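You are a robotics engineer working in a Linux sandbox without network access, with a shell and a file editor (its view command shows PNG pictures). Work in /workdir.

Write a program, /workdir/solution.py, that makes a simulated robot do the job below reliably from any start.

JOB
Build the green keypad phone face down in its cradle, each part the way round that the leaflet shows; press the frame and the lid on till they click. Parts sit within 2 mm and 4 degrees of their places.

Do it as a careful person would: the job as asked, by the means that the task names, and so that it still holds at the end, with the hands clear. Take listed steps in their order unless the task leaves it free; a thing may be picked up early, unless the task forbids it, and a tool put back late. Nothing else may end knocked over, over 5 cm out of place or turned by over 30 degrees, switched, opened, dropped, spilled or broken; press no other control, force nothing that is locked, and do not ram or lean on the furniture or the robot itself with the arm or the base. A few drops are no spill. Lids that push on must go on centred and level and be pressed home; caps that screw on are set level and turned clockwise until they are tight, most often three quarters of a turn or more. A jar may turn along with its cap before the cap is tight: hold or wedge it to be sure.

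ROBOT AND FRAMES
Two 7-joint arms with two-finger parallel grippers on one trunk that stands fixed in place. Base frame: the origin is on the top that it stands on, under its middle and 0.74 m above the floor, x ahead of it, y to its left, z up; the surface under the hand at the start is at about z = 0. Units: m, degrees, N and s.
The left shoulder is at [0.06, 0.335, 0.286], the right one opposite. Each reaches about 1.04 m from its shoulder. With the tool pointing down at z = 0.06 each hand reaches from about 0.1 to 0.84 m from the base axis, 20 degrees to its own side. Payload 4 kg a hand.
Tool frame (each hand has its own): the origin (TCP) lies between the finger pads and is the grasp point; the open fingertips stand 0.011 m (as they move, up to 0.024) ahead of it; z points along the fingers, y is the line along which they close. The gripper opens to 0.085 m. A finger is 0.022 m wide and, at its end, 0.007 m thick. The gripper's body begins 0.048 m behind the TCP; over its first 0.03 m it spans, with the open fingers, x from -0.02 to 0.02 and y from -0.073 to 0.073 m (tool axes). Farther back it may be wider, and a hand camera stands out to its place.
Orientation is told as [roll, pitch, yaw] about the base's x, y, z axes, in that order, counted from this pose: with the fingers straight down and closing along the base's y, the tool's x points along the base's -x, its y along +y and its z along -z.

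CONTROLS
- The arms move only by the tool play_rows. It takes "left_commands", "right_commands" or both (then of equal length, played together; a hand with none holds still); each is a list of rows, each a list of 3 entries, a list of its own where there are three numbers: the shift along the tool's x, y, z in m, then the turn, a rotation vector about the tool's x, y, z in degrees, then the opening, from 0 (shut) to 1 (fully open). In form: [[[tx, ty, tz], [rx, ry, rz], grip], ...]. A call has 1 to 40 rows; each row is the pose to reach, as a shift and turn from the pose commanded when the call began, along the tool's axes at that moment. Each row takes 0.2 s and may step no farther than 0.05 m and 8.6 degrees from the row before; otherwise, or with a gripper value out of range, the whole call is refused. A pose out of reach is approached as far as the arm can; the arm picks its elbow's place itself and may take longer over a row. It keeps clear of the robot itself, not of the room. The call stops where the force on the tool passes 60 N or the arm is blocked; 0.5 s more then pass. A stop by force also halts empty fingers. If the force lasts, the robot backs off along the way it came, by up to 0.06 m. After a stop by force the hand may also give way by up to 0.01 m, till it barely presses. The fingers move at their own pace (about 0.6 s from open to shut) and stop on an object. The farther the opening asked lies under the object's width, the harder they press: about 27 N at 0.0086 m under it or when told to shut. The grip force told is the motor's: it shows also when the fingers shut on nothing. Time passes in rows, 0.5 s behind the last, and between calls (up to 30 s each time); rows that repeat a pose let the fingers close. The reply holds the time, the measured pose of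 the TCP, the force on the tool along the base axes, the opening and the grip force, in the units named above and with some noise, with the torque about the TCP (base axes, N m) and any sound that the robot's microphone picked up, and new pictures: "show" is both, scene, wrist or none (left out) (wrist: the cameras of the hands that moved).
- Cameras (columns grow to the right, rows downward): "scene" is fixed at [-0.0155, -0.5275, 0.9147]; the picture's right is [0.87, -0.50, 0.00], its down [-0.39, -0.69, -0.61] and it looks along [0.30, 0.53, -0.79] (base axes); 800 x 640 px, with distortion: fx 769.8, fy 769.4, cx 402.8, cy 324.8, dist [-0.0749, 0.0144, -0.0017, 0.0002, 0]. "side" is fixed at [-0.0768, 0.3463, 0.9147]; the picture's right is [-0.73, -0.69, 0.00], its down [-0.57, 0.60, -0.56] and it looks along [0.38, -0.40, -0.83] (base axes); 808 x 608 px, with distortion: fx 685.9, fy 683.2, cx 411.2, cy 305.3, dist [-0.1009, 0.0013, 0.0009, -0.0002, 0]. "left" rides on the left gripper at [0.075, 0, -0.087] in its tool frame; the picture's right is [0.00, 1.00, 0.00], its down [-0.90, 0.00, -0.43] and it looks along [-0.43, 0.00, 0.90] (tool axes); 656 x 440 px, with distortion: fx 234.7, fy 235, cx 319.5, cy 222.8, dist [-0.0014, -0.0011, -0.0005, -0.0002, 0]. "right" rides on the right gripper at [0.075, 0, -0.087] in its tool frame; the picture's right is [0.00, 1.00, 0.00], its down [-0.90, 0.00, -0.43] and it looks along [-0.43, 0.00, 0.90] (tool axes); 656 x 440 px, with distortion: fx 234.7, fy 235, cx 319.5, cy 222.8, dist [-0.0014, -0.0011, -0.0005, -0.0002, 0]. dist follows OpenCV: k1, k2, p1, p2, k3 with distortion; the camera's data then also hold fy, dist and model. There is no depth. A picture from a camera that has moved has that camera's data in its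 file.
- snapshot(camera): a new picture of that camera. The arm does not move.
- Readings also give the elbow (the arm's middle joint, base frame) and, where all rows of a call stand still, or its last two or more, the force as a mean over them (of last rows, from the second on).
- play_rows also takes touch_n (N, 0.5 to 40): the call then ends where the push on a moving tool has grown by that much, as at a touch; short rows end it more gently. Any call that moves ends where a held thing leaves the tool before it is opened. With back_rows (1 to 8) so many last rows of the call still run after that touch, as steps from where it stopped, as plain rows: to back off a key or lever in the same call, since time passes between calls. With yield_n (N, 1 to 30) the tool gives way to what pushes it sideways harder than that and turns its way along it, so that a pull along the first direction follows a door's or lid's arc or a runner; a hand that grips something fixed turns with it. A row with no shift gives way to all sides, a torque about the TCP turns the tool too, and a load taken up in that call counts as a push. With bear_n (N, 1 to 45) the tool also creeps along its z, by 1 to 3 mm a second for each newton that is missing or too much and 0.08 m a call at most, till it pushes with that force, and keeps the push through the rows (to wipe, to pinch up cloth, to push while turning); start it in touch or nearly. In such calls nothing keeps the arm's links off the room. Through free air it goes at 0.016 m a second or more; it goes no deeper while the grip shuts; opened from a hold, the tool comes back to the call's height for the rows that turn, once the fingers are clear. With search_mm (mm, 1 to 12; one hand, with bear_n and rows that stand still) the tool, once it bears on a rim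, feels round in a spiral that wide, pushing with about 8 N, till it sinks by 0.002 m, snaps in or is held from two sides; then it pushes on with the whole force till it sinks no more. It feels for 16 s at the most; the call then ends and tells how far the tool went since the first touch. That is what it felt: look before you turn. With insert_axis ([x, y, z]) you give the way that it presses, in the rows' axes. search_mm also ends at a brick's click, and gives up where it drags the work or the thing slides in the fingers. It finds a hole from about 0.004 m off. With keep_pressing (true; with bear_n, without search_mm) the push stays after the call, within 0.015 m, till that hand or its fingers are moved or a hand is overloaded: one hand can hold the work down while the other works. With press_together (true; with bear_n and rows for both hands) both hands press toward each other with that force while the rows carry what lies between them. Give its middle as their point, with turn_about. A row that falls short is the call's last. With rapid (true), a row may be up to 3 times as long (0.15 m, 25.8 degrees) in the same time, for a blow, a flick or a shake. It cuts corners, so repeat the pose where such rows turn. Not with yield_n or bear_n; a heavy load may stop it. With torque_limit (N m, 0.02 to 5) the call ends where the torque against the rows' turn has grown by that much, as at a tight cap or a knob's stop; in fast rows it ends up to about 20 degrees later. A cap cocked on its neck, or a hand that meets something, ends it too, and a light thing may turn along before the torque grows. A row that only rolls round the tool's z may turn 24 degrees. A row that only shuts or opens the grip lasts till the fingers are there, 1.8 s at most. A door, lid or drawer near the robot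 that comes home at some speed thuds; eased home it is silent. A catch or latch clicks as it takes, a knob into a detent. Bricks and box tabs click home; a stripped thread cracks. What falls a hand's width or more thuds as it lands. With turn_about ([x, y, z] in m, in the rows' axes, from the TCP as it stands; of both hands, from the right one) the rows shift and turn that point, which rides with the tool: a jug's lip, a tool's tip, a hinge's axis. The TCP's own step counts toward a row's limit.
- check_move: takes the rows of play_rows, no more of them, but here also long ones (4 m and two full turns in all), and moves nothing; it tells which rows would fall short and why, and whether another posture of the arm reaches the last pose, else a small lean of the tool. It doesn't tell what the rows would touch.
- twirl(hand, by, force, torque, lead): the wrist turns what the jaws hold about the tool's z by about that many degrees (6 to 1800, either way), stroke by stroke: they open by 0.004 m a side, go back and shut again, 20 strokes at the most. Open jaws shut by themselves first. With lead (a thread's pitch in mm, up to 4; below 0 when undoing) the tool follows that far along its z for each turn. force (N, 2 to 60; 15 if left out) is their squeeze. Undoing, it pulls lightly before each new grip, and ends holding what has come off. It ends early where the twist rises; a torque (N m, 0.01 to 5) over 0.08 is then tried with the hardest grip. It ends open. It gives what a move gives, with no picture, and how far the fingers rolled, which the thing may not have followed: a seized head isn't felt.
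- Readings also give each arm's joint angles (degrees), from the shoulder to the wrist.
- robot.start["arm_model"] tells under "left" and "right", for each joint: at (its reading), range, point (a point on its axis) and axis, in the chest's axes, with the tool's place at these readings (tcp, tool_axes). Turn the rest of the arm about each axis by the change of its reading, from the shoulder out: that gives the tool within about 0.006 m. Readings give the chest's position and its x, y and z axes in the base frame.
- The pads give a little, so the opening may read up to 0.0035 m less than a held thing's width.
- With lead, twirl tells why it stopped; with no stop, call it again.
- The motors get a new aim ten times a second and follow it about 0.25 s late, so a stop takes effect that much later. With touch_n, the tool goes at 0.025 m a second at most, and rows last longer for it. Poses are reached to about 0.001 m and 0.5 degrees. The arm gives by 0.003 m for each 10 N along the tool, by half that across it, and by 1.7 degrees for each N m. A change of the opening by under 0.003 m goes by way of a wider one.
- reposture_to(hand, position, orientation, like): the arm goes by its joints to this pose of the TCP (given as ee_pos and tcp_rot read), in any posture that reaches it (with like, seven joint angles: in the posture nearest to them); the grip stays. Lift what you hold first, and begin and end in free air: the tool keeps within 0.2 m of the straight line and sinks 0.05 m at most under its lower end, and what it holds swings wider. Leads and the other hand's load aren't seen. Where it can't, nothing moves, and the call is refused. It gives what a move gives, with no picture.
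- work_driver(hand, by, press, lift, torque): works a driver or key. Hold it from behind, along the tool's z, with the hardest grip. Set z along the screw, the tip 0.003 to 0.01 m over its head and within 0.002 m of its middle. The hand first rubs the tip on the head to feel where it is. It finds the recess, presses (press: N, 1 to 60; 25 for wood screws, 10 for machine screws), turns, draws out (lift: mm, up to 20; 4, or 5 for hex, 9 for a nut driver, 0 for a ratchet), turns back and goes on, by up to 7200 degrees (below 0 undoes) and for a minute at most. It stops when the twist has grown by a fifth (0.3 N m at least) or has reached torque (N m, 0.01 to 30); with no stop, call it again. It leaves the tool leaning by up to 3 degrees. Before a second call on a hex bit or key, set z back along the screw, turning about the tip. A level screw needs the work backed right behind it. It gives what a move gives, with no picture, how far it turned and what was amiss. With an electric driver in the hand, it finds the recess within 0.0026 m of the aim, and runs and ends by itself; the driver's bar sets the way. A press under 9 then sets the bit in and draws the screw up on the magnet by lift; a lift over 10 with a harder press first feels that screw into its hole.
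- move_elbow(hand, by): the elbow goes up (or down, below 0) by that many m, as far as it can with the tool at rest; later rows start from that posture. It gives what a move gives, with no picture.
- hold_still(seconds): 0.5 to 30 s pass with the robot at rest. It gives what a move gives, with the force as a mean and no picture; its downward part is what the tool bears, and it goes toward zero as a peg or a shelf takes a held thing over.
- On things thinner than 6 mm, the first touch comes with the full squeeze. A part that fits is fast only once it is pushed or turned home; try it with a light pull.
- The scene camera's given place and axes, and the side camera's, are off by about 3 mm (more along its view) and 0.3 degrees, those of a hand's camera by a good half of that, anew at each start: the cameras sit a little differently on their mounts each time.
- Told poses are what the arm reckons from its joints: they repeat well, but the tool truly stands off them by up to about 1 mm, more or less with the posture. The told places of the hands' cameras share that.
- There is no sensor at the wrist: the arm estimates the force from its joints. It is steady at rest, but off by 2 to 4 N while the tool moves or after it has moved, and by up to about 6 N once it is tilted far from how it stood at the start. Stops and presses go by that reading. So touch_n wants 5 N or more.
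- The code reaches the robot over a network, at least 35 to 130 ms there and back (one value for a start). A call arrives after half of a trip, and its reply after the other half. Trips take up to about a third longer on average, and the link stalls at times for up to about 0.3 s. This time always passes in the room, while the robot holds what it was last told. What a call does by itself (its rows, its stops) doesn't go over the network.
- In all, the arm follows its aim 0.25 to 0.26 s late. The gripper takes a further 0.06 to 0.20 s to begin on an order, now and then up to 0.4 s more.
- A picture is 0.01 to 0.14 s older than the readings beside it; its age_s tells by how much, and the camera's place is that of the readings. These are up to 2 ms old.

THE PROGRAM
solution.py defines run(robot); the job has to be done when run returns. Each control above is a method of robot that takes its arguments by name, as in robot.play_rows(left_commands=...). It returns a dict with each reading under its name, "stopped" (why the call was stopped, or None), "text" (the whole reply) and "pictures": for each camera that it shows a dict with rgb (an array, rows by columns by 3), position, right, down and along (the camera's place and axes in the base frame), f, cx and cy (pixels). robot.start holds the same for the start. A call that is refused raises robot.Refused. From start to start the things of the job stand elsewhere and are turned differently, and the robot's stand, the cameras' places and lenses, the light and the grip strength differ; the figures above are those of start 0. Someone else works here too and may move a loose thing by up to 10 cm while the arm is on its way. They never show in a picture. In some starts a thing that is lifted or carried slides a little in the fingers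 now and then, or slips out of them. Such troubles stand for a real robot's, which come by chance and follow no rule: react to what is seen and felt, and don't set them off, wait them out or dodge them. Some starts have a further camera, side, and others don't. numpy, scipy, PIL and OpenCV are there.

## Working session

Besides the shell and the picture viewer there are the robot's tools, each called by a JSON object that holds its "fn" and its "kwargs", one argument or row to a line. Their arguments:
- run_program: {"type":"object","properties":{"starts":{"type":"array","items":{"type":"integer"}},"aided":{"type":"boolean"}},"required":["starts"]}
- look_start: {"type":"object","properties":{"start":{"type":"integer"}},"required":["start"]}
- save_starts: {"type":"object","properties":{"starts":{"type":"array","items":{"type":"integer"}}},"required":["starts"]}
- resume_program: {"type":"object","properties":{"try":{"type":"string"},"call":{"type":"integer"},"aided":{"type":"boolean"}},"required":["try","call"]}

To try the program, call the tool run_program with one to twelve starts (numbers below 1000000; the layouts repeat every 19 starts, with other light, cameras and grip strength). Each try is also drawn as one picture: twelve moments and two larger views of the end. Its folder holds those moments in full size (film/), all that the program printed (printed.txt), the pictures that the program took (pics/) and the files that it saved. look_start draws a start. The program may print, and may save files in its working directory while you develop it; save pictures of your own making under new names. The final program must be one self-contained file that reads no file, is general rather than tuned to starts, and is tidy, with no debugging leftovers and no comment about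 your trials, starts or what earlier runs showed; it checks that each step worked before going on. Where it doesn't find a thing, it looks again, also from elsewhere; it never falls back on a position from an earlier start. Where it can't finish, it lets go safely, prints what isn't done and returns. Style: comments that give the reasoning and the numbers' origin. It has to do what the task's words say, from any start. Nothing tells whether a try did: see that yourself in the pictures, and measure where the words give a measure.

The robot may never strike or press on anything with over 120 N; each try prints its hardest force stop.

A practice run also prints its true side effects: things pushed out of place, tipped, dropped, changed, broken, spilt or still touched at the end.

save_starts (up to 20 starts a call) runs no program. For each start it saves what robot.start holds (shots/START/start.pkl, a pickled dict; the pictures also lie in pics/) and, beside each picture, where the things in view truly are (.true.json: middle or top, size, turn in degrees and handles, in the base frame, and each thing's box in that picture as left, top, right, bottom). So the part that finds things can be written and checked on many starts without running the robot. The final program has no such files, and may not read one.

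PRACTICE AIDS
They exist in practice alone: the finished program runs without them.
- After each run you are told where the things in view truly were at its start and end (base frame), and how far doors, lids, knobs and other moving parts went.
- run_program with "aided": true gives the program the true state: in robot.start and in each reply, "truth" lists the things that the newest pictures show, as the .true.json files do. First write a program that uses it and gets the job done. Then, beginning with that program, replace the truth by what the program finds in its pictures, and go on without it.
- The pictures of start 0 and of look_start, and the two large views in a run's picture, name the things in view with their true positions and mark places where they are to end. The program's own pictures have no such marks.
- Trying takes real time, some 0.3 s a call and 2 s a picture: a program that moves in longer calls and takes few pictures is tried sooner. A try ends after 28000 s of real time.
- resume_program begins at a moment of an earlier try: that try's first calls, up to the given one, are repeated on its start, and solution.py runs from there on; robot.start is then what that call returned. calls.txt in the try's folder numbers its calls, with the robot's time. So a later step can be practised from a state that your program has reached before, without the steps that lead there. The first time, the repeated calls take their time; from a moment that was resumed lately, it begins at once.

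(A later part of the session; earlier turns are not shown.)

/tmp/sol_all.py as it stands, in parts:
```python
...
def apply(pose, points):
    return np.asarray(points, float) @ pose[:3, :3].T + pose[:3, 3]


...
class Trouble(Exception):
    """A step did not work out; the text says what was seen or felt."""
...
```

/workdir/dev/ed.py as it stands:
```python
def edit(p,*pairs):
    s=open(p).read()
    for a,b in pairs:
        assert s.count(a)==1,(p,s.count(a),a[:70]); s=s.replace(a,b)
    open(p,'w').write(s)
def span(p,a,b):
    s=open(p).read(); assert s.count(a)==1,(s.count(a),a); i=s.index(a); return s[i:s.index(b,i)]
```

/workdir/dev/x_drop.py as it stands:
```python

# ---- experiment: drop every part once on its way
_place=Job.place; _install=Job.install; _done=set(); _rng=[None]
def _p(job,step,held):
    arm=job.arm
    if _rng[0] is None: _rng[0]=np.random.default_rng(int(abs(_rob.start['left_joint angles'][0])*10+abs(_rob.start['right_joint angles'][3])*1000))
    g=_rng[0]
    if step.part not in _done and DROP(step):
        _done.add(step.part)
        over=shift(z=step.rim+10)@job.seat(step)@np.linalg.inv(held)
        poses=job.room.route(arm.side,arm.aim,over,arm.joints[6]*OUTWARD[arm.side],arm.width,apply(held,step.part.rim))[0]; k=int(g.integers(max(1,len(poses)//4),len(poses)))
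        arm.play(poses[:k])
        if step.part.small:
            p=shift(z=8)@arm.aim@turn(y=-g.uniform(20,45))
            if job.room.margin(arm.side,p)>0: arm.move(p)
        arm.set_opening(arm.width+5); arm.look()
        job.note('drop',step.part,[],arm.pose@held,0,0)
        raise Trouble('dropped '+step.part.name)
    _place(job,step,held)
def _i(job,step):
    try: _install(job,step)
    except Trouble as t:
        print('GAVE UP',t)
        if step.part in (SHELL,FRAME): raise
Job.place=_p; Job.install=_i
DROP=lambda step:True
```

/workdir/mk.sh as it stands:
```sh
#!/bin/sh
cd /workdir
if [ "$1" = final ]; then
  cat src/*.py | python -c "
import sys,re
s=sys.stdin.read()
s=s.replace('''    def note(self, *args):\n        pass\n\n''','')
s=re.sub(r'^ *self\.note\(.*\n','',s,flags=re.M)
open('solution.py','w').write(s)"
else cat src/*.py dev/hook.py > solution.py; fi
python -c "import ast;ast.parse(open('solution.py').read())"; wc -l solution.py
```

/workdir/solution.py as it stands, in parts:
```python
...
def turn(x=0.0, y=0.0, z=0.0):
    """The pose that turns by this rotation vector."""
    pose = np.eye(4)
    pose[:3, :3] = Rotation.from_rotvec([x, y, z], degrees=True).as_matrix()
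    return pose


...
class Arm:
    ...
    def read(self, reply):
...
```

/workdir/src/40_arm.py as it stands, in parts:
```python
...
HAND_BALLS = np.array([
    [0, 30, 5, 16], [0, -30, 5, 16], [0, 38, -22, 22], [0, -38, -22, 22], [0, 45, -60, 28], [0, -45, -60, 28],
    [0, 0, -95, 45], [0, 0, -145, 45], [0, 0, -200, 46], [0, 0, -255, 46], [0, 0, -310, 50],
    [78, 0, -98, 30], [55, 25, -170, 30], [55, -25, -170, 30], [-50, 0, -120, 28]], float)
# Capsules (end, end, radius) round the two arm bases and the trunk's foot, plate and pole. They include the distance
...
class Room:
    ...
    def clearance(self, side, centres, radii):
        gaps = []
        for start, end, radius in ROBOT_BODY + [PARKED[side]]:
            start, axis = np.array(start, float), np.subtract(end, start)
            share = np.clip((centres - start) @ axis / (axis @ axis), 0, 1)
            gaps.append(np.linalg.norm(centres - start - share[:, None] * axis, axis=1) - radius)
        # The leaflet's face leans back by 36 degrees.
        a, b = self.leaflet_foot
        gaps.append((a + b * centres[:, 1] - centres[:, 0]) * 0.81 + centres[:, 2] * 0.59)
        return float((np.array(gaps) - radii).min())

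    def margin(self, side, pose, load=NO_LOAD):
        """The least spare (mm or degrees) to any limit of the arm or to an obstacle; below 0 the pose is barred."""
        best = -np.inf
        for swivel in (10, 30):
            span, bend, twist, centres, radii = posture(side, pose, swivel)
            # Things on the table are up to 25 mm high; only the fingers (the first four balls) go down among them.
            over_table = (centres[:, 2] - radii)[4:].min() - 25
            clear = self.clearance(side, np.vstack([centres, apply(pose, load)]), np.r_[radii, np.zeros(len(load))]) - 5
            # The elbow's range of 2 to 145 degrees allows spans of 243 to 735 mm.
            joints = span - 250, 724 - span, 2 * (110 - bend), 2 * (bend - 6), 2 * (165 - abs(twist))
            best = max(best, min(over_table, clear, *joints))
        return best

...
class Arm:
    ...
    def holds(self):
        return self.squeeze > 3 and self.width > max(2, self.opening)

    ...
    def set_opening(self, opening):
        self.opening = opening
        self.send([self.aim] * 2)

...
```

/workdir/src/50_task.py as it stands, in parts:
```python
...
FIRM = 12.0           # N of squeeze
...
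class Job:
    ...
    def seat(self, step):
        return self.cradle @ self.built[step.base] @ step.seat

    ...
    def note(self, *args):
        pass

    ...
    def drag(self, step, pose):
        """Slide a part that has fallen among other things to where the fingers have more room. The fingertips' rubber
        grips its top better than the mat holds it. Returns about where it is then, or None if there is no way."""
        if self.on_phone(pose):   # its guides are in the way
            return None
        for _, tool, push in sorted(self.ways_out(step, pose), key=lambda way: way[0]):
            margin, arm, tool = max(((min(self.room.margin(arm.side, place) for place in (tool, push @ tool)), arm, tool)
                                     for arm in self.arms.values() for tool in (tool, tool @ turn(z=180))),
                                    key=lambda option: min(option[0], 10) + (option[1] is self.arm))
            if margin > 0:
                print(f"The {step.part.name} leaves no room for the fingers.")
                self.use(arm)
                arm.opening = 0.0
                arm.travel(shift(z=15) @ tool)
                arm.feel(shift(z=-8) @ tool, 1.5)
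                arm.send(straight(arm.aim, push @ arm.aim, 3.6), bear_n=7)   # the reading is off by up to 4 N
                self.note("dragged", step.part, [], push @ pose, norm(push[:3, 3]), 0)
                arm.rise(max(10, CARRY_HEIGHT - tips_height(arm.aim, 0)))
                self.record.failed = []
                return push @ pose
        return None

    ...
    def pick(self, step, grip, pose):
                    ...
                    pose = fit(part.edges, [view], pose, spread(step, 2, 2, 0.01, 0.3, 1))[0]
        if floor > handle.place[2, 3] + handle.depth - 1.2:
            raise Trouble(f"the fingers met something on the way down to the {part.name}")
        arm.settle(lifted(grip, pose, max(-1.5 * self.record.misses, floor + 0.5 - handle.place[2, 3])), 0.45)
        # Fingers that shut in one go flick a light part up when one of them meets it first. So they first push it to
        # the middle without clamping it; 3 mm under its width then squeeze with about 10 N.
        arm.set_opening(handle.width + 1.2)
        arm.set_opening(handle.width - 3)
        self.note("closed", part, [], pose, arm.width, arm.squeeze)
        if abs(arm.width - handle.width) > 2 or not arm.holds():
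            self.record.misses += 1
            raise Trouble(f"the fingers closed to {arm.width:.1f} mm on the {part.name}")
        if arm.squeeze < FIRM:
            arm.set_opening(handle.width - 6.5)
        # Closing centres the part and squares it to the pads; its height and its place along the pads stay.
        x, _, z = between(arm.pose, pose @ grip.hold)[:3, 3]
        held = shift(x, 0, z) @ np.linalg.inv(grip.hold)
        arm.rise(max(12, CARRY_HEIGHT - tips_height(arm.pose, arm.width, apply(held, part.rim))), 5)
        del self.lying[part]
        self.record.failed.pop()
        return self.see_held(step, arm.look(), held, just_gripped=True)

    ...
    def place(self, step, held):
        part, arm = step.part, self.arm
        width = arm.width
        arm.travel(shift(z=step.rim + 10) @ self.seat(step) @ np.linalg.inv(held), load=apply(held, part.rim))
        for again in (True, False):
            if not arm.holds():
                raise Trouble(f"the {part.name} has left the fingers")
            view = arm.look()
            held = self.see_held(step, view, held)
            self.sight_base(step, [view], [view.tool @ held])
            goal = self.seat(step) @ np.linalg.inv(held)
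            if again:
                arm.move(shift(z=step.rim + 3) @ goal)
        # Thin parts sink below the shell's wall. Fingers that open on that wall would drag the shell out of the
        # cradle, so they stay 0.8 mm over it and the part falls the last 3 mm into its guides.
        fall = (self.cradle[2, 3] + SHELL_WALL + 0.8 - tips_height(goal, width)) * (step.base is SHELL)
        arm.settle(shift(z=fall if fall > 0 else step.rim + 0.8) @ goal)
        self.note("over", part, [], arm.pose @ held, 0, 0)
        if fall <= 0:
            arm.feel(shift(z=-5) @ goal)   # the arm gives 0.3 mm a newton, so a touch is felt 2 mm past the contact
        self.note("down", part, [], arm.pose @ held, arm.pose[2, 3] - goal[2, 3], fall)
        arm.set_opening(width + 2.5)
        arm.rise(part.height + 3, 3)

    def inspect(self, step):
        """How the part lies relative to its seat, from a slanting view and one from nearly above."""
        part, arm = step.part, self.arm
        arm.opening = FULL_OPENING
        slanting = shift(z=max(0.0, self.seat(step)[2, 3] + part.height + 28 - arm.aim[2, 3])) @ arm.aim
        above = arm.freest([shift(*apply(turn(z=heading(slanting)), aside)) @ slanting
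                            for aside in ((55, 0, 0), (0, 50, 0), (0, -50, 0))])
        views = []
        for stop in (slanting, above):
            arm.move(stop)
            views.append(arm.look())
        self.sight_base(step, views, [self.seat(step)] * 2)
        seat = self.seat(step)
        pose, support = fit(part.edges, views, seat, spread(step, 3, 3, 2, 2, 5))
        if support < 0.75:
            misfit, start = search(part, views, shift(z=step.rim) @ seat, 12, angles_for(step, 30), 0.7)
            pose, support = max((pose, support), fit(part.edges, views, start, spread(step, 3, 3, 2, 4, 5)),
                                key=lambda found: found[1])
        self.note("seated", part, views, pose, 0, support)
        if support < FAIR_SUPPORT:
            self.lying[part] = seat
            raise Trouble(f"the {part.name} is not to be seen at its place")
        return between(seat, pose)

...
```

View /workdir/out/a.png

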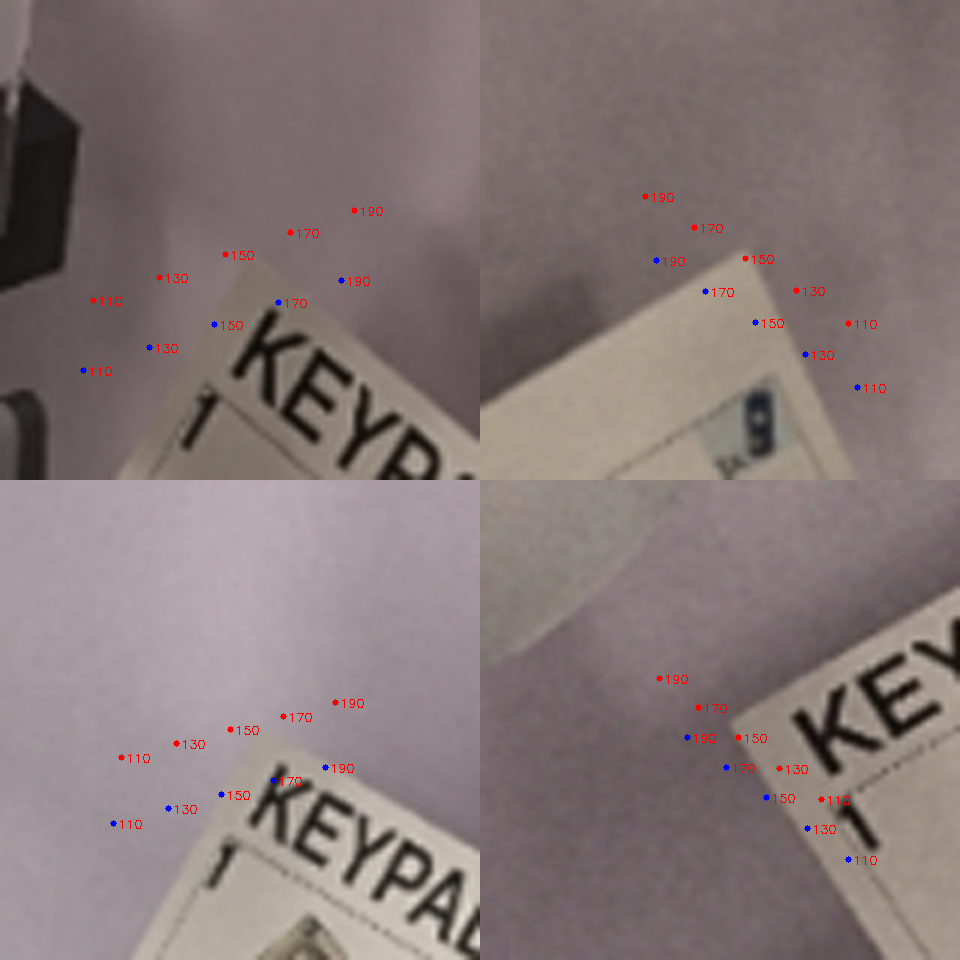

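```bash
cd /workdir; python - <<'E'
import sys; sys.path.insert(0,'dev')
from ed import *
edit('src/40_arm.py',
('''leans back by 36 degrees.''','''leans back by 30 degrees.'''),
('* 0.81 + centres[:, 2] * 0.59','* 0.866 + centres[:, 2] * 0.5'),
('''    [0, 30, 5, 16], [0, -30, 5, 16], [0, 38, -22, 22], [0, -38, -22, 22], [0, 45, -60, 28], [0, -45, -60, 28],
    [0, 0, -95, 45], [0, 0, -145, 45], [0, 0, -200, 46], [0, 0, -255, 46], [0, 0, -310, 50],
    [78, 0, -98, 30], [55, 25, -170, 30], [55, -25, -170, 30], [-50, 0, -120, 28]], float)''',
'''    [0, 0, 12, 15], [0, 38, 2, 16], [0, -38, 2, 16], [0, 40, -22, 22], [0, -40, -22, 22], [0, 45, -60, 28],
    [0, -45, -60, 28], [0, 0, -95, 45], [0, 0, -145, 45], [0, 0, -200, 46], [0, 0, -255, 46], [0, 0, -310, 50],
    [78, 0, -98, 30], [55, 25, -170, 30], [55, -25, -170, 30], [-50, 0, -120, 28]], float)'''),
('(the first four balls)','(the first five balls)'),('radii)[4:].min()','radii)[5:].min()'))
edit('src/50_task.py',
('''        self.note("closed", part, [], pose, arm.width, arm.squeeze)
        if abs(arm.width - handle.width) > 2 or not arm.holds():
            self.record.misses += 1
            raise Trouble(f"the fingers closed to {arm.width:.1f} mm on the {part.name}")
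        if arm.squeeze < FIRM:
            arm.set_opening(handle.width - 6.5)
''','''        if arm.holds() and arm.squeeze < FIRM:
            arm.set_opening(handle.width - 6.5)
        self.note("closed", part, [], pose, arm.width, arm.squeeze)
        if abs(arm.width - handle.width) > 2 or not arm.holds():
            self.record.misses += 1
            raise Trouble(f"the fingers closed to {arm.width:.1f} mm on the {part.name}")
'''),
('''load=apply(held, part.rim))
        for again''','''load=apply(held, part.rim))
        self.lying[part] = self.seat(step)   # the first place to look if it slips out from now on
        for again'''),
('''            self.lying[part] = seat
            raise''','''            raise'''))
E
./mk.sh; cd dev; time python r1.py
```

```text
1658 solution.py
0 [350.0 -20.0] l l l r r r l l l l r
1 [350.0 80.0] l l r r/4h6 r r r r r r l
2 [350.0 80.0] l l r r r r l l l l l
3 [350.0 80.0] l l r r r r l l l l l
4 [300.0 -70.0] r l l r r r lh3 l l l l
5 [350.0 -20.0] l l l r r r l l l l lh16
6 [350.0 80.0] l l r rh6 r l l l l l l
7 [350.0 30.0] l l(-4,33) r r r r l l l l r
8 [350.0 30.0] l l l r r r l l l l l
9 [350.0 -70.0] l l l l l l lh3(7,32) l/4h15 l l r
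10 [300.0 80.0] l l r r r r/9h24 l l l l l
11 [350.0 80.0] r r r r r r r r r r l
12 [350.0 -120.0] l l/20h15T l r r r/24h16(5,5) r/34 l/4h15 l l r
13 [350.0 30.0] l l r r r r/4 l l l l l
14 [350.0 80.0] r r r r r l l l l l l
15 [350.0 -120.0] l l l l l r/20 l/4h15 r/9 l l l
16 [300.0 30.0] l l r r r r l l l l r
17 [350.0 80.0] r r r r/10h6 r r l l l l l
18 [300.0 -70.0] l l r r r l l l l l r
real	0m33.709s
user	0m33.759s
sys	0m0.095s
```

```bash
cd /workdir; ./mk.sh; cat dev/x_drop.py >> solution.py
```

```text
1658 solution.py
```

{"fn": "run_program", "kwargs": {
  "starts": [3,11,6],
  "aided": true
}}

```text
start 3: the program ran to its end; ended at 124 s after 72 calls; force stops 0; side effects: none; picture: runs/028_start3/film.png
truly, at the start (base frame, m): front shell middle [0.331, 0.298, 0.019], turned -80.0 degrees; rubber keypad middle [0.208, 0.276, 0.017], turned -80.0 degrees; small display middle [0.224, 0.184, 0.017], turned -80.0 degrees; earpiece middle [0.225, -0.113, 0.017], turned -94.0 degrees; logic board middle [0.347, 0.205, 0.017], turned -80.0 degrees; round loudspeaker middle [0.27, -0.116, 0.018], turned -94.0 degrees; square camera middle [0.266, -0.172, 0.018], turned -94.0 degrees; vibration motor middle [0.222, -0.169, 0.018], turned -94.0 degrees; slim battery middle [0.249, -0.053, 0.018], turned -94.0 degrees; middle frame middle [0.407, -0.06, 0.014], turned -64.0 degrees; battery lid middle [0.355, -0.217, 0.012], turned 56.0 degrees; front parts board middle [0.295, 0.244, 0.008], turned -80.0 degrees; keypad phone leaflet middle [0.617, 0.096, 0.133], turned -87.0 degrees; rear parts board middle [0.325, -0.116, 0.008], turned -94.0 degrees; red scrap tray middle [0.31, 0.545, 0.011], turned -90.0 degrees
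truly, at the end (base frame, m): front shell middle [0.356, 0.153, 0.013], turned -85.0 degrees; rubber keypad middle [0.208, 0.276, 0.017], turned -80.0 degrees; small display middle [0.224, 0.184, 0.017], turned -80.0 degrees; earpiece middle [0.225, -0.113, 0.017], turned -94.0 degrees; logic board middle [0.347, 0.205, 0.017], turned -80.0 degrees; round loudspeaker middle [0.27, -0.116, 0.018], turned -94.0 degrees; square camera middle [0.266, -0.172, 0.018], turned -94.0 degrees; vibration motor middle [0.222, -0.169, 0.018], turned -94.0 degrees; slim battery middle [0.249, -0.053, 0.018], turned -94.0 degrees; middle frame middle [0.407, -0.06, 0.014], turned -64.0 degrees; battery lid middle [0.355, -0.217, 0.012], turned 56.0 degrees; front parts board middle [0.295, 0.244, 0.008], turned -80.0 degrees; keypad phone leaflet middle [0.617, 0.096, 0.133], turned -87.0 degrees; orange phone cover middle [0.35, 0.7, 0.031], turned -90.0 degrees; camera rest middle [0.3, 0.84, 0.008], turned -90.0 degrees; rear parts board middle [0.325, -0.116, 0.008], turned -94.0 degrees
Trying again: dropped front shell.
ine 1215, in drag
    margin, arm, tool = max(((min(self.room.margin(arm.side, place) for place in (tool, push @ tool)), arm, tool)
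                        ~~~^^^^^^^^^^^^^^^^^^^^^^^^^^^^^^^^^^^^^^^^^^^^^^^^^^^^^^^^^^^^^^^^^^^^^^^^^^^^^^^^^^^^^^
                             for arm in self.arms.values() for tool in (tool, tool @ turn(z=180))),
                             ^^^^^^^^^^^^^^^^^^^^^^^^^^^^^^^^^^^^^^^^^^^^^^^^^^^^^^^^^^^^^^^^^^^^^^
                            key=lambda option: min(option[0], 10) + (option[1] is self.arm))
                            ^^^^^^^^^^^^^^^^^^^^^^^^^^^^^^^^^^^^^^^^^^^^^^^^^^^^^^^^^^^^^^^^
  File "solution.py", line 1216, in <genexpr>
    for arm in self.arms.values() for tool in (tool, tool @ turn(z=180))),
                                               ^^^^
UnboundLocalError: cannot access local variable 'tool' where it is not associated with a value

calls 72 t 124.0

start 11: the program ran to its end; ended at 778 s after 589 calls; force stops 0; side effects: none; picture: runs/028_start11/film.png
truly, at the start (base frame, m): front shell middle [0.292, 0.315, 0.019], turned -70.0 degrees; rubber keypad middle [0.175, 0.273, 0.017], turned -70.0 degrees; small display middle [0.207, 0.184, 0.017], turned -70.0 degrees; earpiece middle [0.25, -0.109, 0.017], turned -90.0 degrees; logic board middle [0.324, 0.227, 0.017], turned -70.0 degrees; round loudspeaker middle [0.295, -0.109, 0.018], turned -90.0 degrees; square camera middle [0.295, -0.165, 0.018], turned -90.0 degrees; vibration motor middle [0.25, -0.165, 0.018], turned -90.0 degrees; slim battery middle [0.27, -0.047, 0.018], turned -90.0 degrees; middle frame middle [0.426, -0.073, 0.014], turned -81.0 degrees; battery lid middle [0.089, -0.181, 0.004], turned -2.0 degrees; rear parts board middle [0.35, -0.105, 0.008], turned -90.0 degrees; keypad phone leaflet middle [0.616, 0.091, 0.133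], turned -91.0 degrees; front parts board middle [0.266, 0.256, 0.008], turned -70.0 degrees; red scrap tray middle [0.31, 0.545, 0.011], turned -90.0 degrees
truly, at the end (base frame, m): front shell middle [0.35, 0.08, 0.016], turned -90.0 degrees; rubber keypad middle [0.32, 0.08, 0.015], turned -89.0 degrees; small display middle [0.371, 0.08, 0.015], turned -89.0 degrees; earpiece middle [0.404, 0.08, 0.015], turned -89.0 degrees; logic board middle [0.35, 0.08, 0.019], turned -90.0 degrees; round loudspeaker middle [0.295, -0.109, 0.018], turned -90.0 degrees; square camera middle [0.295, -0.165, 0.018], turned -90.0 degrees; vibration motor middle [0.25, -0.165, 0.018], turned -90.0 degrees; slim battery middle [0.27, -0.047, 0.018], turned -90.0 degrees; middle frame middle [0.381, 0.026, 0.014], turned -85.0 degrees; battery lid middle [0.089, -0.181, 0.004], turned -2.0 degrees; rear parts board middle [0.35, -0.106, 0.008], turned -90.0 degrees; keypad phone leaflet middle [0.616, 0.091, 0.133], turned -91.0 degrees; front parts board middle [0.266, 0.256, 0.008], turned -70.0 degrees; red scrap tray middle [0.31, 0.545, 0.011], turned -90.0 degrees
Trying again: dropped front shell.
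Trying again: dropped earpiece.
Trying again: dropped display.
Trying again: the part has slipped out of the fingers.
Trying again: the part has slipped out of the fingers.
Trying again: dropped logic board.
Trying again: dropped middle frame.
Trying again: the fingers met something on the way down to the middle frame.
Trying again: the fingers met something on the way down to the middle frame.
ine 1215, in drag
    margin, arm, tool = max(((min(self.room.margin(arm.side, place) for place in (tool, push @ tool)), arm, tool)
                        ~~~^^^^^^^^^^^^^^^^^^^^^^^^^^^^^^^^^^^^^^^^^^^^^^^^^^^^^^^^^^^^^^^^^^^^^^^^^^^^^^^^^^^^^^
                             for arm in self.arms.values() for tool in (tool, tool @ turn(z=180))),
                             ^^^^^^^^^^^^^^^^^^^^^^^^^^^^^^^^^^^^^^^^^^^^^^^^^^^^^^^^^^^^^^^^^^^^^^
                            key=lambda option: min(option[0], 10) + (option[1] is self.arm))
                            ^^^^^^^^^^^^^^^^^^^^^^^^^^^^^^^^^^^^^^^^^^^^^^^^^^^^^^^^^^^^^^^^
  File "solution.py", line 1216, in <genexpr>
    for arm in self.arms.values() for tool in (tool, tool @ turn(z=180))),
                                               ^^^^
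UnboundLocalError: cannot access local variable 'tool' where it is not associated with a value

calls 589 t 777.9

start 6: the program ran to its end; ended at 178 s after 115 calls; force stops 0; side effects: none; picture: runs/028_start6/film.png
truly, at the start (base frame, m): front shell middle [0.319, 0.282, 0.019], turned -103.0 degrees; rubber keypad middle [0.197, 0.309, 0.017], turned -103.0 degrees; small display middle [0.176, 0.217, 0.017], turned -103.0 degrees; earpiece middle [0.225, -0.059, 0.017], turned -97.0 degrees; logic board middle [0.298, 0.19, 0.017], turned -103.0 degrees; round loudspeaker middle [0.269, -0.064, 0.018], turned -97.0 degrees; square camera middle [0.263, -0.12, 0.018], turned -97.0 degrees; vibration motor middle [0.218, -0.114, 0.018], turned -97.0 degrees; slim battery middle [0.252, 0.0, 0.018], turned -97.0 degrees; middle frame middle [0.207, -0.293, 0.006], turned -83.0 degrees; battery lid middle [0.387, -0.177, 0.012], turned 17.0 degrees; rear parts board middle [0.325, -0.067, 0.008], turned -97.0 degrees; keypad phone leaflet middle [0.597, 0.148, 0.133], turned -82.0 degrees; front parts board middle [0.264, 0.245, 0.008], turned -103.0 degrees; red scrap tray middle [0.31, 0.545, 0.011], turned -90.0 degrees
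truly, at the end (base frame, m): front shell middle [0.335, 0.218, 0.019], turned -111.0 degrees; rubber keypad middle [0.197, 0.309, 0.017], turned -103.0 degrees; small display middle [0.176, 0.217, 0.017], turned -103.0 degrees; earpiece middle [0.225, -0.059, 0.017], turned -97.0 degrees; logic board middle [0.298, 0.19, 0.017], turned -103.0 degrees; round loudspeaker middle [0.269, -0.064, 0.018], turned -97.0 degrees; square camera middle [0.263, -0.12, 0.018], turned -97.0 degrees; vibration motor middle [0.218, -0.114, 0.018], turned -97.0 degrees; slim battery middle [0.252, 0.0, 0.018], turned -97.0 degrees; middle frame middle [0.207, -0.293, 0.006], turned -83.0 degrees; battery lid middle [0.387, -0.177, 0.012], turned 17.0 degrees; front parts board middle [0.264, 0.245, 0.008], turned -103.0 degrees; keypad phone leaflet middle [0.597, 0.148, 0.133], turned -82.0 degrees; orange phone cover middle [0.35, 0.7, 0.031], turned -90.0 degrees; camera rest middle [0.3, 0.84, 0.008], turned -90.0 degrees; rear parts board middle [0.325, -0.067, 0.008], turned -97.0 degrees
Trying again: dropped front shell.
Trying again: the fingers closed to 51.1 mm on the front shell.
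Trying again: the part has slipped out of the fingers.
ine 1215, in drag
    margin, arm, tool = max(((min(self.room.margin(arm.side, place) for place in (tool, push @ tool)), arm, tool)
                        ~~~^^^^^^^^^^^^^^^^^^^^^^^^^^^^^^^^^^^^^^^^^^^^^^^^^^^^^^^^^^^^^^^^^^^^^^^^^^^^^^^^^^^^^^
                             for arm in self.arms.values() for tool in (tool, tool @ turn(z=180))),
                             ^^^^^^^^^^^^^^^^^^^^^^^^^^^^^^^^^^^^^^^^^^^^^^^^^^^^^^^^^^^^^^^^^^^^^^
                            key=lambda option: min(option[0], 10) + (option[1] is self.arm))
                            ^^^^^^^^^^^^^^^^^^^^^^^^^^^^^^^^^^^^^^^^^^^^^^^^^^^^^^^^^^^^^^^^
  File "solution.py", line 1216, in <genexpr>
    for arm in self.arms.values() for tool in (tool, tool @ turn(z=180))),
                                               ^^^^
UnboundLocalError: cannot access local variable 'tool' where it is not associated with a value

calls 115 t 178.3
```

```bash
cd /workdir; python - <<'E'
import sys; sys.path.insert(0,'dev')
from ed import *
edit('src/50_task.py',
(span('src/50_task.py','            margin, arm, tool = max(((min','            if margin > 0:\n                print'),
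'''            options = [(min(self.room.margin(arm.side, place) for place in (either, push @ either)), arm, either)
                       for arm in self.arms.values() for either in (tool, tool @ turn(z=180))]
            margin, arm, tool = max(options, key=lambda option: min(option[0], 10) + (option[1] is self.arm))
'''))
E
cat > dev/lint.py <<'E'
import ast,sys,symtable,builtins,re
s=open(sys.argv[1]).read(); t=ast.parse(s)
top=symtable.symtable(s,'s','exec'); G={x.get_name() for x in top.get_symbols() if x.is_assigned() or x.is_imported() or x.is_namespace()}
def walk(tb):
    for x in tb.get_symbols():
        if x.is_global() and x.is_referenced() and x.get_name() not in G and not hasattr(builtins,x.get_name()): print('undefined',tb.get_name(),x.get_name())
        if tb.get_type()!='module' and tb.get_type()!='class' and x.is_local() and x.get_name() in G: print('shadows',tb.get_name(),x.get_name())
        if tb.get_type()=='function' and x.is_local() and not x.is_referenced() and x.get_name() not in('_','self','.0') and not any(x.get_name() in [y.get_name() for y in c.get_symbols()] for c in tb.get_children()): print('unused',tb.get_name(),x.get_name())
    for c in tb.get_children(): walk(c)
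walk(top)
for n in sorted(G):
    if len(re.findall(r'\b%s\b'%n,s))<2: print('unused global',n)
for f in ast.walk(t):
    if isinstance(f,ast.FunctionDef) and len(re.findall(r'\b%s\b'%f.name,s))<2: print('unused def',f.name)
attrs={a.attr for a in ast.walk(t) if isinstance(a,ast.Attribute) and isinstance(a.value,ast.Name) and a.value.id in('self','arm','record','job') and isinstance(a.ctx,ast.Load)}
defs={a.attr for a in ast.walk(t) if isinstance(a,ast.Attribute) and isinstance(a.ctx,ast.Store)}|{f.name for f in ast.walk(t) if isinstance(f,ast.FunctionDef)}
print('attrs not defined',attrs-defs)
for i,l in enumerate(s.split('\n'),1):
    if len(l)>120: print('long',i,len(l))
E
./mk.sh final; python dev/lint.py solution.py; cd dev; python rep.py 028_start11 display keypad frame | cut -c1-150 | grep -v base; python rep.py 028_start6 shell | cut -c1-150
```

```text
1600 solution.py
shadows box corners
unused box angles
shadows disc u
shadows disc v
shadows along sides
unused uppermost point
unused paint_maps points
unused paint_maps shown
shadows find_patches sides
unused match_edges used
unused fit edges
shadows fit spread
unused genexpr index
unused misses pose
shadows best_fit spread
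unused find_mount outward
unused route extra
unused send grip
unused walls width
unused walls tips
unused walls top
unused walls turned
unused walls middle
unused handles_at pose
unused finger_points half
unused finger_points tip
shadows spread u
shadows spread v
unused __init__ robot
unused things but
unused lookalikes covered
unused lookalikes paint
unused search_table levels
unused search_table taken
unused seek doubt
unused clear_of things
unused ways_out top
shadows loose along
unused outline allowed
unused inspect misfit
shadows touch_top u
unused touch_top top
unused press step
unused global run
unused def run
attrs not defined set()
long 385 122
long 389 127
long 650 126
long 1185 121
long 1572 124
== 028_start11
22 l survey   frame 0.28 0.00 [1.0 -3.4 -5.0 0.0 0.0 3.0] z 8-20 t0
22 l survey  isplay 0.15 0.00 [-0.0 -1.6 0.0 0.0 0.0 -0.0] z 15-18 t0
22 l survey  keypad 0.15 0.00 [0.3 0.7 0.0 0.0 0.0 -4.0] z 15-18 t0
75 l survey   frame 0.28 0.00 [1.3 -1.7 -5.0 0.0 0.0 3.0] z 8-20 t0
75 l survey  isplay 0.15 0.00 [-0.0 -1.6 0.0 0.0 0.0 -0.0] z 15-18 t0
75 l survey  keypad 0.16 0.00 [-0.4 -1.1 0.0 0.0 0.0 -4.0] z 15-18 t0
166 r survey   frame 0.26 0.00 [1.1 -2.7 -5.0 0.0 0.0 3.0] z 8-20 t0
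166 r survey  isplay 0.16 0.00 [-0.0 -1.6 0.0 0.0 0.0 -0.0] z 15-18 t0
166 r survey  keypad 0.17 0.00 [0.3 0.8 0.0 0.0 0.0 -4.0] z 15-18 t0
204 r measure isplay 0.17 0.99 [0.3 0.2 -0.4 -0.2 -0.5 -0.2] z 15-18 t0
208 r last    isplay 0.00 0.99 [0.5 0.1 -0.3 -0.1 -0.4 -0.1] z 15-18 t0
210 r ground  isplay -6.50 0.00 [0.5 0.1 -0.3 -0.1 -0.4 -0.1] z 15-18 t0
214 r closed  isplay 39.90 29.30 [0.9 0.0 0.2 0.0 -0.4 -0.1] z 15-18 t0
216 r held    isplay 0.00 0.96 [0.3 -0.6 0.2 -0.2 0.6 0.4] z 38-41 t0 in tool [-0.0 -0.2 23.3]
219 r drop    isplay 0.00 0.00 [-0.8 5.6 38.7 -0.2 0.4 2.6] z 0-17 t17
219 r trouble isplay 0.00 0.00 [-1.1 5.4 62.0 -179.9 -3.8 -1.3] z 0-17 t17
247 l survey   frame 0.25 0.00 [1.0 -3.1 -5.0 0.0 0.0 3.0] z 8-20 t0
247 l survey  keypad 0.17 0.00 [-0.6 -1.6 0.0 0.0 0.0 -4.0] z 15-18 t0
247 l survey  isplay 0.00 0.00 [3.3 -1.1 15.0 0.0 0.0 5.0] z 0-17 t17
251 l measure isplay 0.31 1.00 [0.3 0.2 7.1 15.5 2.5 0.7] z 0-17 t17
255 l measure isplay 0.15 0.94 [-0.4 -0.3 7.3 17.5 2.2 0.7] z 0-17 t17
258 l last    isplay 0.00 0.98 [-0.3 -0.8 7.1 17.3 2.5 0.0] z 0-17 t17
260 l ground  isplay -0.32 0.00 [-0.3 -0.8 7.1 17.3 2.5 0.0] z 0-17 t17
266 l closed  isplay 50.00 29.40 [-0.3 -0.8 7.1 17.3 2.5 0.0] z 0-17 t17
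268 l held    isplay 0.00 0.94 [0.7 -0.9 7.5 16.8 1.6 -0.2] z 38-55 t17 in tool [-0.3 -0.1 21.3]
269 l trouble isplay 0.00 0.00 [15.8 -14.8 32.4 125.1 -128.4 -0.9] z 16-20 t1
292 r survey   frame 0.25 0.00 [1.1 -2.8 -5.0 0.0 0.0 3.0] z 8-20 t0
292 r survey  keypad 0.16 0.00 [-0.3 -0.8 0.0 0.0 0.0 -4.0] z 15-18 t0
292 r survey  isplay 0.00 0.00 [2.5 -1.3 6.0 0.0 0.0 3.0] z 16-20 t1
296 r measure isplay 0.21 0.98 [0.9 0.1 0.4 0.5 -0.3 -0.1] z 16-20 t1
299 r last    isplay 0.00 1.00 [0.8 0.1 0.7 0.6 -0.5 -0.1] z 16-20 t1
301 r ground  isplay -2.97 0.00 [0.8 0.1 0.7 0.6 -0.5 -0.1] z 16-20 t1
308 r closed  isplay 39.90 29.70 [0.8 -0.9 0.7 0.6 -0.5 -0.1] z 16-20 t1
310 r held    isplay 0.00 0.89 [1.1 -0.3 0.8 1.0 0.4 -0.4] z 38-42 t1 in tool [-0.1 0.0 22.5]
312 r held    isplay 0.00 0.99 [1.1 -0.1 1.3 -0.1 -1.0 -0.3] z 26-30 t1 in tool [-0.1 -0.1 22.3]
314 r held    isplay 0.00 0.99 [0.7 0.2 0.5 0.4 -0.3 -0.1] z 20-23 t1 in tool [0.0 -0.1 22.2]
316 r over    isplay 0.00 0.00 [0.9 -0.4 1.1 0.3 -0.3 -0.1] z 17-21 t1 seat [0.2 0.4 4.1 0.3 -0.2 -0.1]
316 r down    isplay 4.07 4.15 [0.9 -0.4 1.1 0.3 -0.3 -0.1] z 17-21 t1 seat [0.2 0.4 4.1 0.3 -0.2 -0.1]
322 r seated  isplay 0.00 1.00 [0.9 -0.1 0.1 -0.2 -0.9 0.3] z 14-17 t0 seat [-0.3 -0.1 -0.0 -0.1 -0.9 0.1]
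325 r touch   isplay -0.61 -0.03 [0.9 0.9 27.7 -179.6 0.6 0.2] z 13-17 t0
330 r seated  isplay 0.00 1.00 [0.8 -0.2 -0.2 0.3 -1.2 0.2] z 14-17 t0 seat [-0.3 -0.1 -0.3 0.3 -1.3 0.1]
337 r measure keypad 0.15 1.00 [0.7 -0.5 -0.1 0.1 0.2 -0.1] z 15-18 t0
340 r last    keypad 0.00 1.00 [0.8 -0.5 -0.0 0.1 0.3 -0.1] z 15-18 t0
342 r ground  keypad -6.91 0.00 [0.8 -0.5 -0.0 0.1 0.3 -0.1] z 15-18 t0
348 r closed  keypad 44.10 29.50 [0.9 -0.5 0.1 0.1 0.3 -0.1] z 15-19 t1
350 r held    keypad 0.00 1.00 [0.9 -0.1 1.0 0.8 0.1 -0.0] z 38-42 t1 in tool [0.1 -0.1 21.7]
351 r trouble keypad 0.00 0.00 [15.3 -31.9 51.7 179.7 -4.2 -0.2] z 8-22 t12
378 l survey   frame 0.24 0.00 [1.3 -1.3 -5.0 0.0 0.0 3.0] z 8-20 t0
378 l survey  keypad 0.00 0.00 [-1.3 -1.7 7.0 0.0 0.0 -2.0] z 8-22 t12
390 r measure keypad 0.12 0.99 [1.7 -0.3 5.4 2.0 -11.7 0.1] z 8-22 t12
394 r measure keypad 0.12 1.00 [1.6 -0.2 5.5 2.2 -11.4 0.1] z 8-22 t12
397 r last    keypad 0.00 0.99 [1.4 -0.2 5.4 2.1 -11.4 0.1] z 8-22 t12
399 r ground  keypad -1.94 0.00 [1.4 -0.2 5.4 2.0 -11.4 -0.9] z 8-19 t9
403 r closed  keypad 44.10 29.70 [1.4 -0.2 5.4 2.0 -11.4 -0.9] z 8-22 t12
405 r held    keypad 0.00 1.00 [1.3 -0.3 5.0 1.9 -11.4 -0.5] z 39-53 t12 in tool [-0.2 -0.0 22.0]
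407 r held    keypad 0.00 0.99 [1.4 -0.2 0.6 0.2 -0.5 0.3] z 27-31 t0 in tool [-0.1 -0.0 22.0]
409 r held    keypad 0.00 1.00 [0.9 -0.5 0.7 -0.0 -0.2 0.3] z 19-23 t0 in tool [-0.1 -0.0 21.8]
411 r over    keypad 0.00 0.00 [0.7 0.1 0.3 -0.0 -0.1 0.3] z 18-21 t0 seat [-0.2 0.1 4.5 -0.0 0.1 0.3]
411 r down    keypad 4.53 4.33 [0.7 0.1 0.3 -0.0 -0.1 0.3] z 18-21 t0 seat [-0.2 0.1 4.5 -0.0 0.1 0.3]
417 r seated  keypad 0.00 1.00 [0.8 -0.1 -0.1 0.1 0.1 0.3] z 14-17 t0 seat [-0.2 -0.0 0.0 -0.0 0.3 0.2]
420 r touch   keypad -0.06 0.02 [0.8 0.0 28.0 -179.9 -0.5 0.0] z 13-17 t0
425 r seated  keypad 0.00 1.00 [0.9 0.0 0.4 0.1 -0.1 0.3] z 14-17 t0 seat [0.1 -0.3 0.6 0.0 0.1 0.5]
471 l survey   frame 0.25 0.00 [1.3 -1.1 -5.0 0.0 0.0 3.0] z 8-20 t0
519 l measure  frame 0.18 0.97 [0.1 -0.8 0.3 -0.5 -0.0 0.3] z 8-20 t0
522 l last     frame 0.00 0.94 [0.3 -0.8 0.4 -0.4 -0.1 0.3] z 8-20 t0
524 l ground   frame 0.28 0.00 [0.3 -0.8 0.4 -0.4 -0.1 0.3] z 8-19 t0
529 l closed   frame 53.90 29.50 [0.4 -1.8 0.7 -0.3 -0.2 0.3] z 8-20 t0
531 l held     frame 0.00 0.93 [0.4 -1.2 0.9 0.1 -0.0 0.3] z 37-49 t0 in tool [-0.3 -0.1 22.6]
534 l drop     frame 0.00 0.00 [-1.1 -0.5 37.5 -0.2 -0.0 -1.2] z 0-28 t18
534 l trouble  frame 0.00 0.00 [-0.9 -0.4 60.1 179.6 -1.7 0.6] z 0-28 t18
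556 r survey   frame 0.00 0.00 [-1.1 -0.9 8.0 0.0 0.0 3.0] z 0-28 t18
560 r measure  frame 0.12 0.85 [0.1 1.3 8.5 17.5 -0.3 0.5] z 0-28 t18
565 r measure  frame 0.15 0.85 [1.4 0.8 8.8 18.2 0.2 -0.0] z 0-28 t18
568 r last     frame 0.00 0.92 [0.3 1.3 8.3 18.2 0.3 0.3] z 0-28 t18
571 r ground   frame 7.49 0.00 [0.3 1.3 8.3 18.2 0.3 0.3] z 0-28 t18
571 r trouble  frame 0.00 0.00 [32.3 -6.4 33.7 -161.7 -0.1 0.0] z 0-28 t18
577 r measure  frame 0.17 0.85 [0.2 1.4 7.9 18.6 0.3 0.5] z 0-28 t18
580 r last     frame 0.00 0.85 [-0.3 1.5 7.5 18.5 0.3 0.6] z 0-28 t18
583 r ground   frame 8.14 0.00 [-0.3 1.5 7.5 18.5 0.3 0.6] z 0-28 t18
583 r trouble  frame 0.00 0.00 [48.3 -6.8 33.4 -161.8 -1.1 0.5] z 0-28 t18
589 r measure  frame 0.16 0.85 [0.8 0.8 8.6 18.2 -0.1 0.2] z 0-28 t18
== 028_start6
23 l survey   shell 0.02 0.00 [-1.0 -2.3 0.0 0.0 0.0 1.0] z 15-24 t0
27 l measure  shell 0.03 0.83 [0.4 -0.7 0.8 -0.5 -0.0 0.5] z 15-24 t0
30 l last     shell 0.00 0.95 [0.4 -0.6 0.9 -0.4 0.1 0.6] z 15-24 t0
32 l ground   shell -7.77 0.00 [0.4 -0.6 0.9 -0.4 0.1 0.6] z 15-23 t0
36 l closed   shell 54.00 17.20 [-0.1 0.3 0.2 -0.4 0.1 0.6] z 15-24 t1
38 l held     shell 0.00 0.92 [1.0 0.6 1.3 -0.6 -0.8 0.5] z 38-47 t1 in tool [0.3 -0.1 20.1]
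41 l drop     shell 0.00 0.00 [1.9 -2.6 31.1 -0.6 -0.6 2.5] z 8-26 t10
41 l trouble  shell 0.00 0.00 [1.7 -2.6 51.2 179.5 4.1 -0.5] z 8-26 t10
65 r survey   shell 0.00 0.00 [-0.5 -0.1 0.0 0.0 0.0 -1.0] z 8-26 t10
71 r measure  shell 0.06 0.77 [1.2 -1.4 4.9 -9.0 0.2 0.1] z 8-26 t10
74 r last     shell 0.00 0.86 [1.5 -1.2 4.8 -9.1 0.0 0.1] z 8-26 t10
76 r ground   shell -0.94 0.00 [1.5 -1.2 5.8 -9.1 0.0 0.1] z 7-26 t10
84 r closed   shell 51.10 0.90 [1.1 0.8 5.8 -9.1 0.0 0.1] z 7-30 t8
84 r trouble  shell 0.00 0.00 [49.4 4.1 27.1 170.5 0.1 0.0] z 7-30 t8
90 r measure  shell 0.08 0.86 [0.7 -0.4 5.1 -10.2 -0.4 0.1] z 8-26 t10
94 r last     shell 0.00 0.84 [0.9 -0.5 4.9 -10.3 -0.6 0.0] z 8-26 t10
96 r ground   shell -0.12 0.00 [0.9 -0.5 4.9 -10.3 -0.6 0.0] z 8-26 t10
102 r closed   shell 54.00 17.10 [0.9 -0.5 4.9 -10.3 -0.6 0.0] z 8-26 t10
105 r trouble  shell 0.00 0.00 [33.9 16.9 57.5 169.5 7.8 1.4] z 8-29 t13
111 r measure  shell 0.06 0.76 [0.3 -0.9 5.4 -12.8 -0.2 0.1] z 8-29 t13
115 r measure  shell 0.07 0.82 [0.7 -0.9 6.1 -12.2 -0.4 0.2] z 8-29 t13
```

```bash
cd /workdir; ./mk.sh; cat dev/x_drop.py >> solution.py
```

```text
1658 solution.py
```

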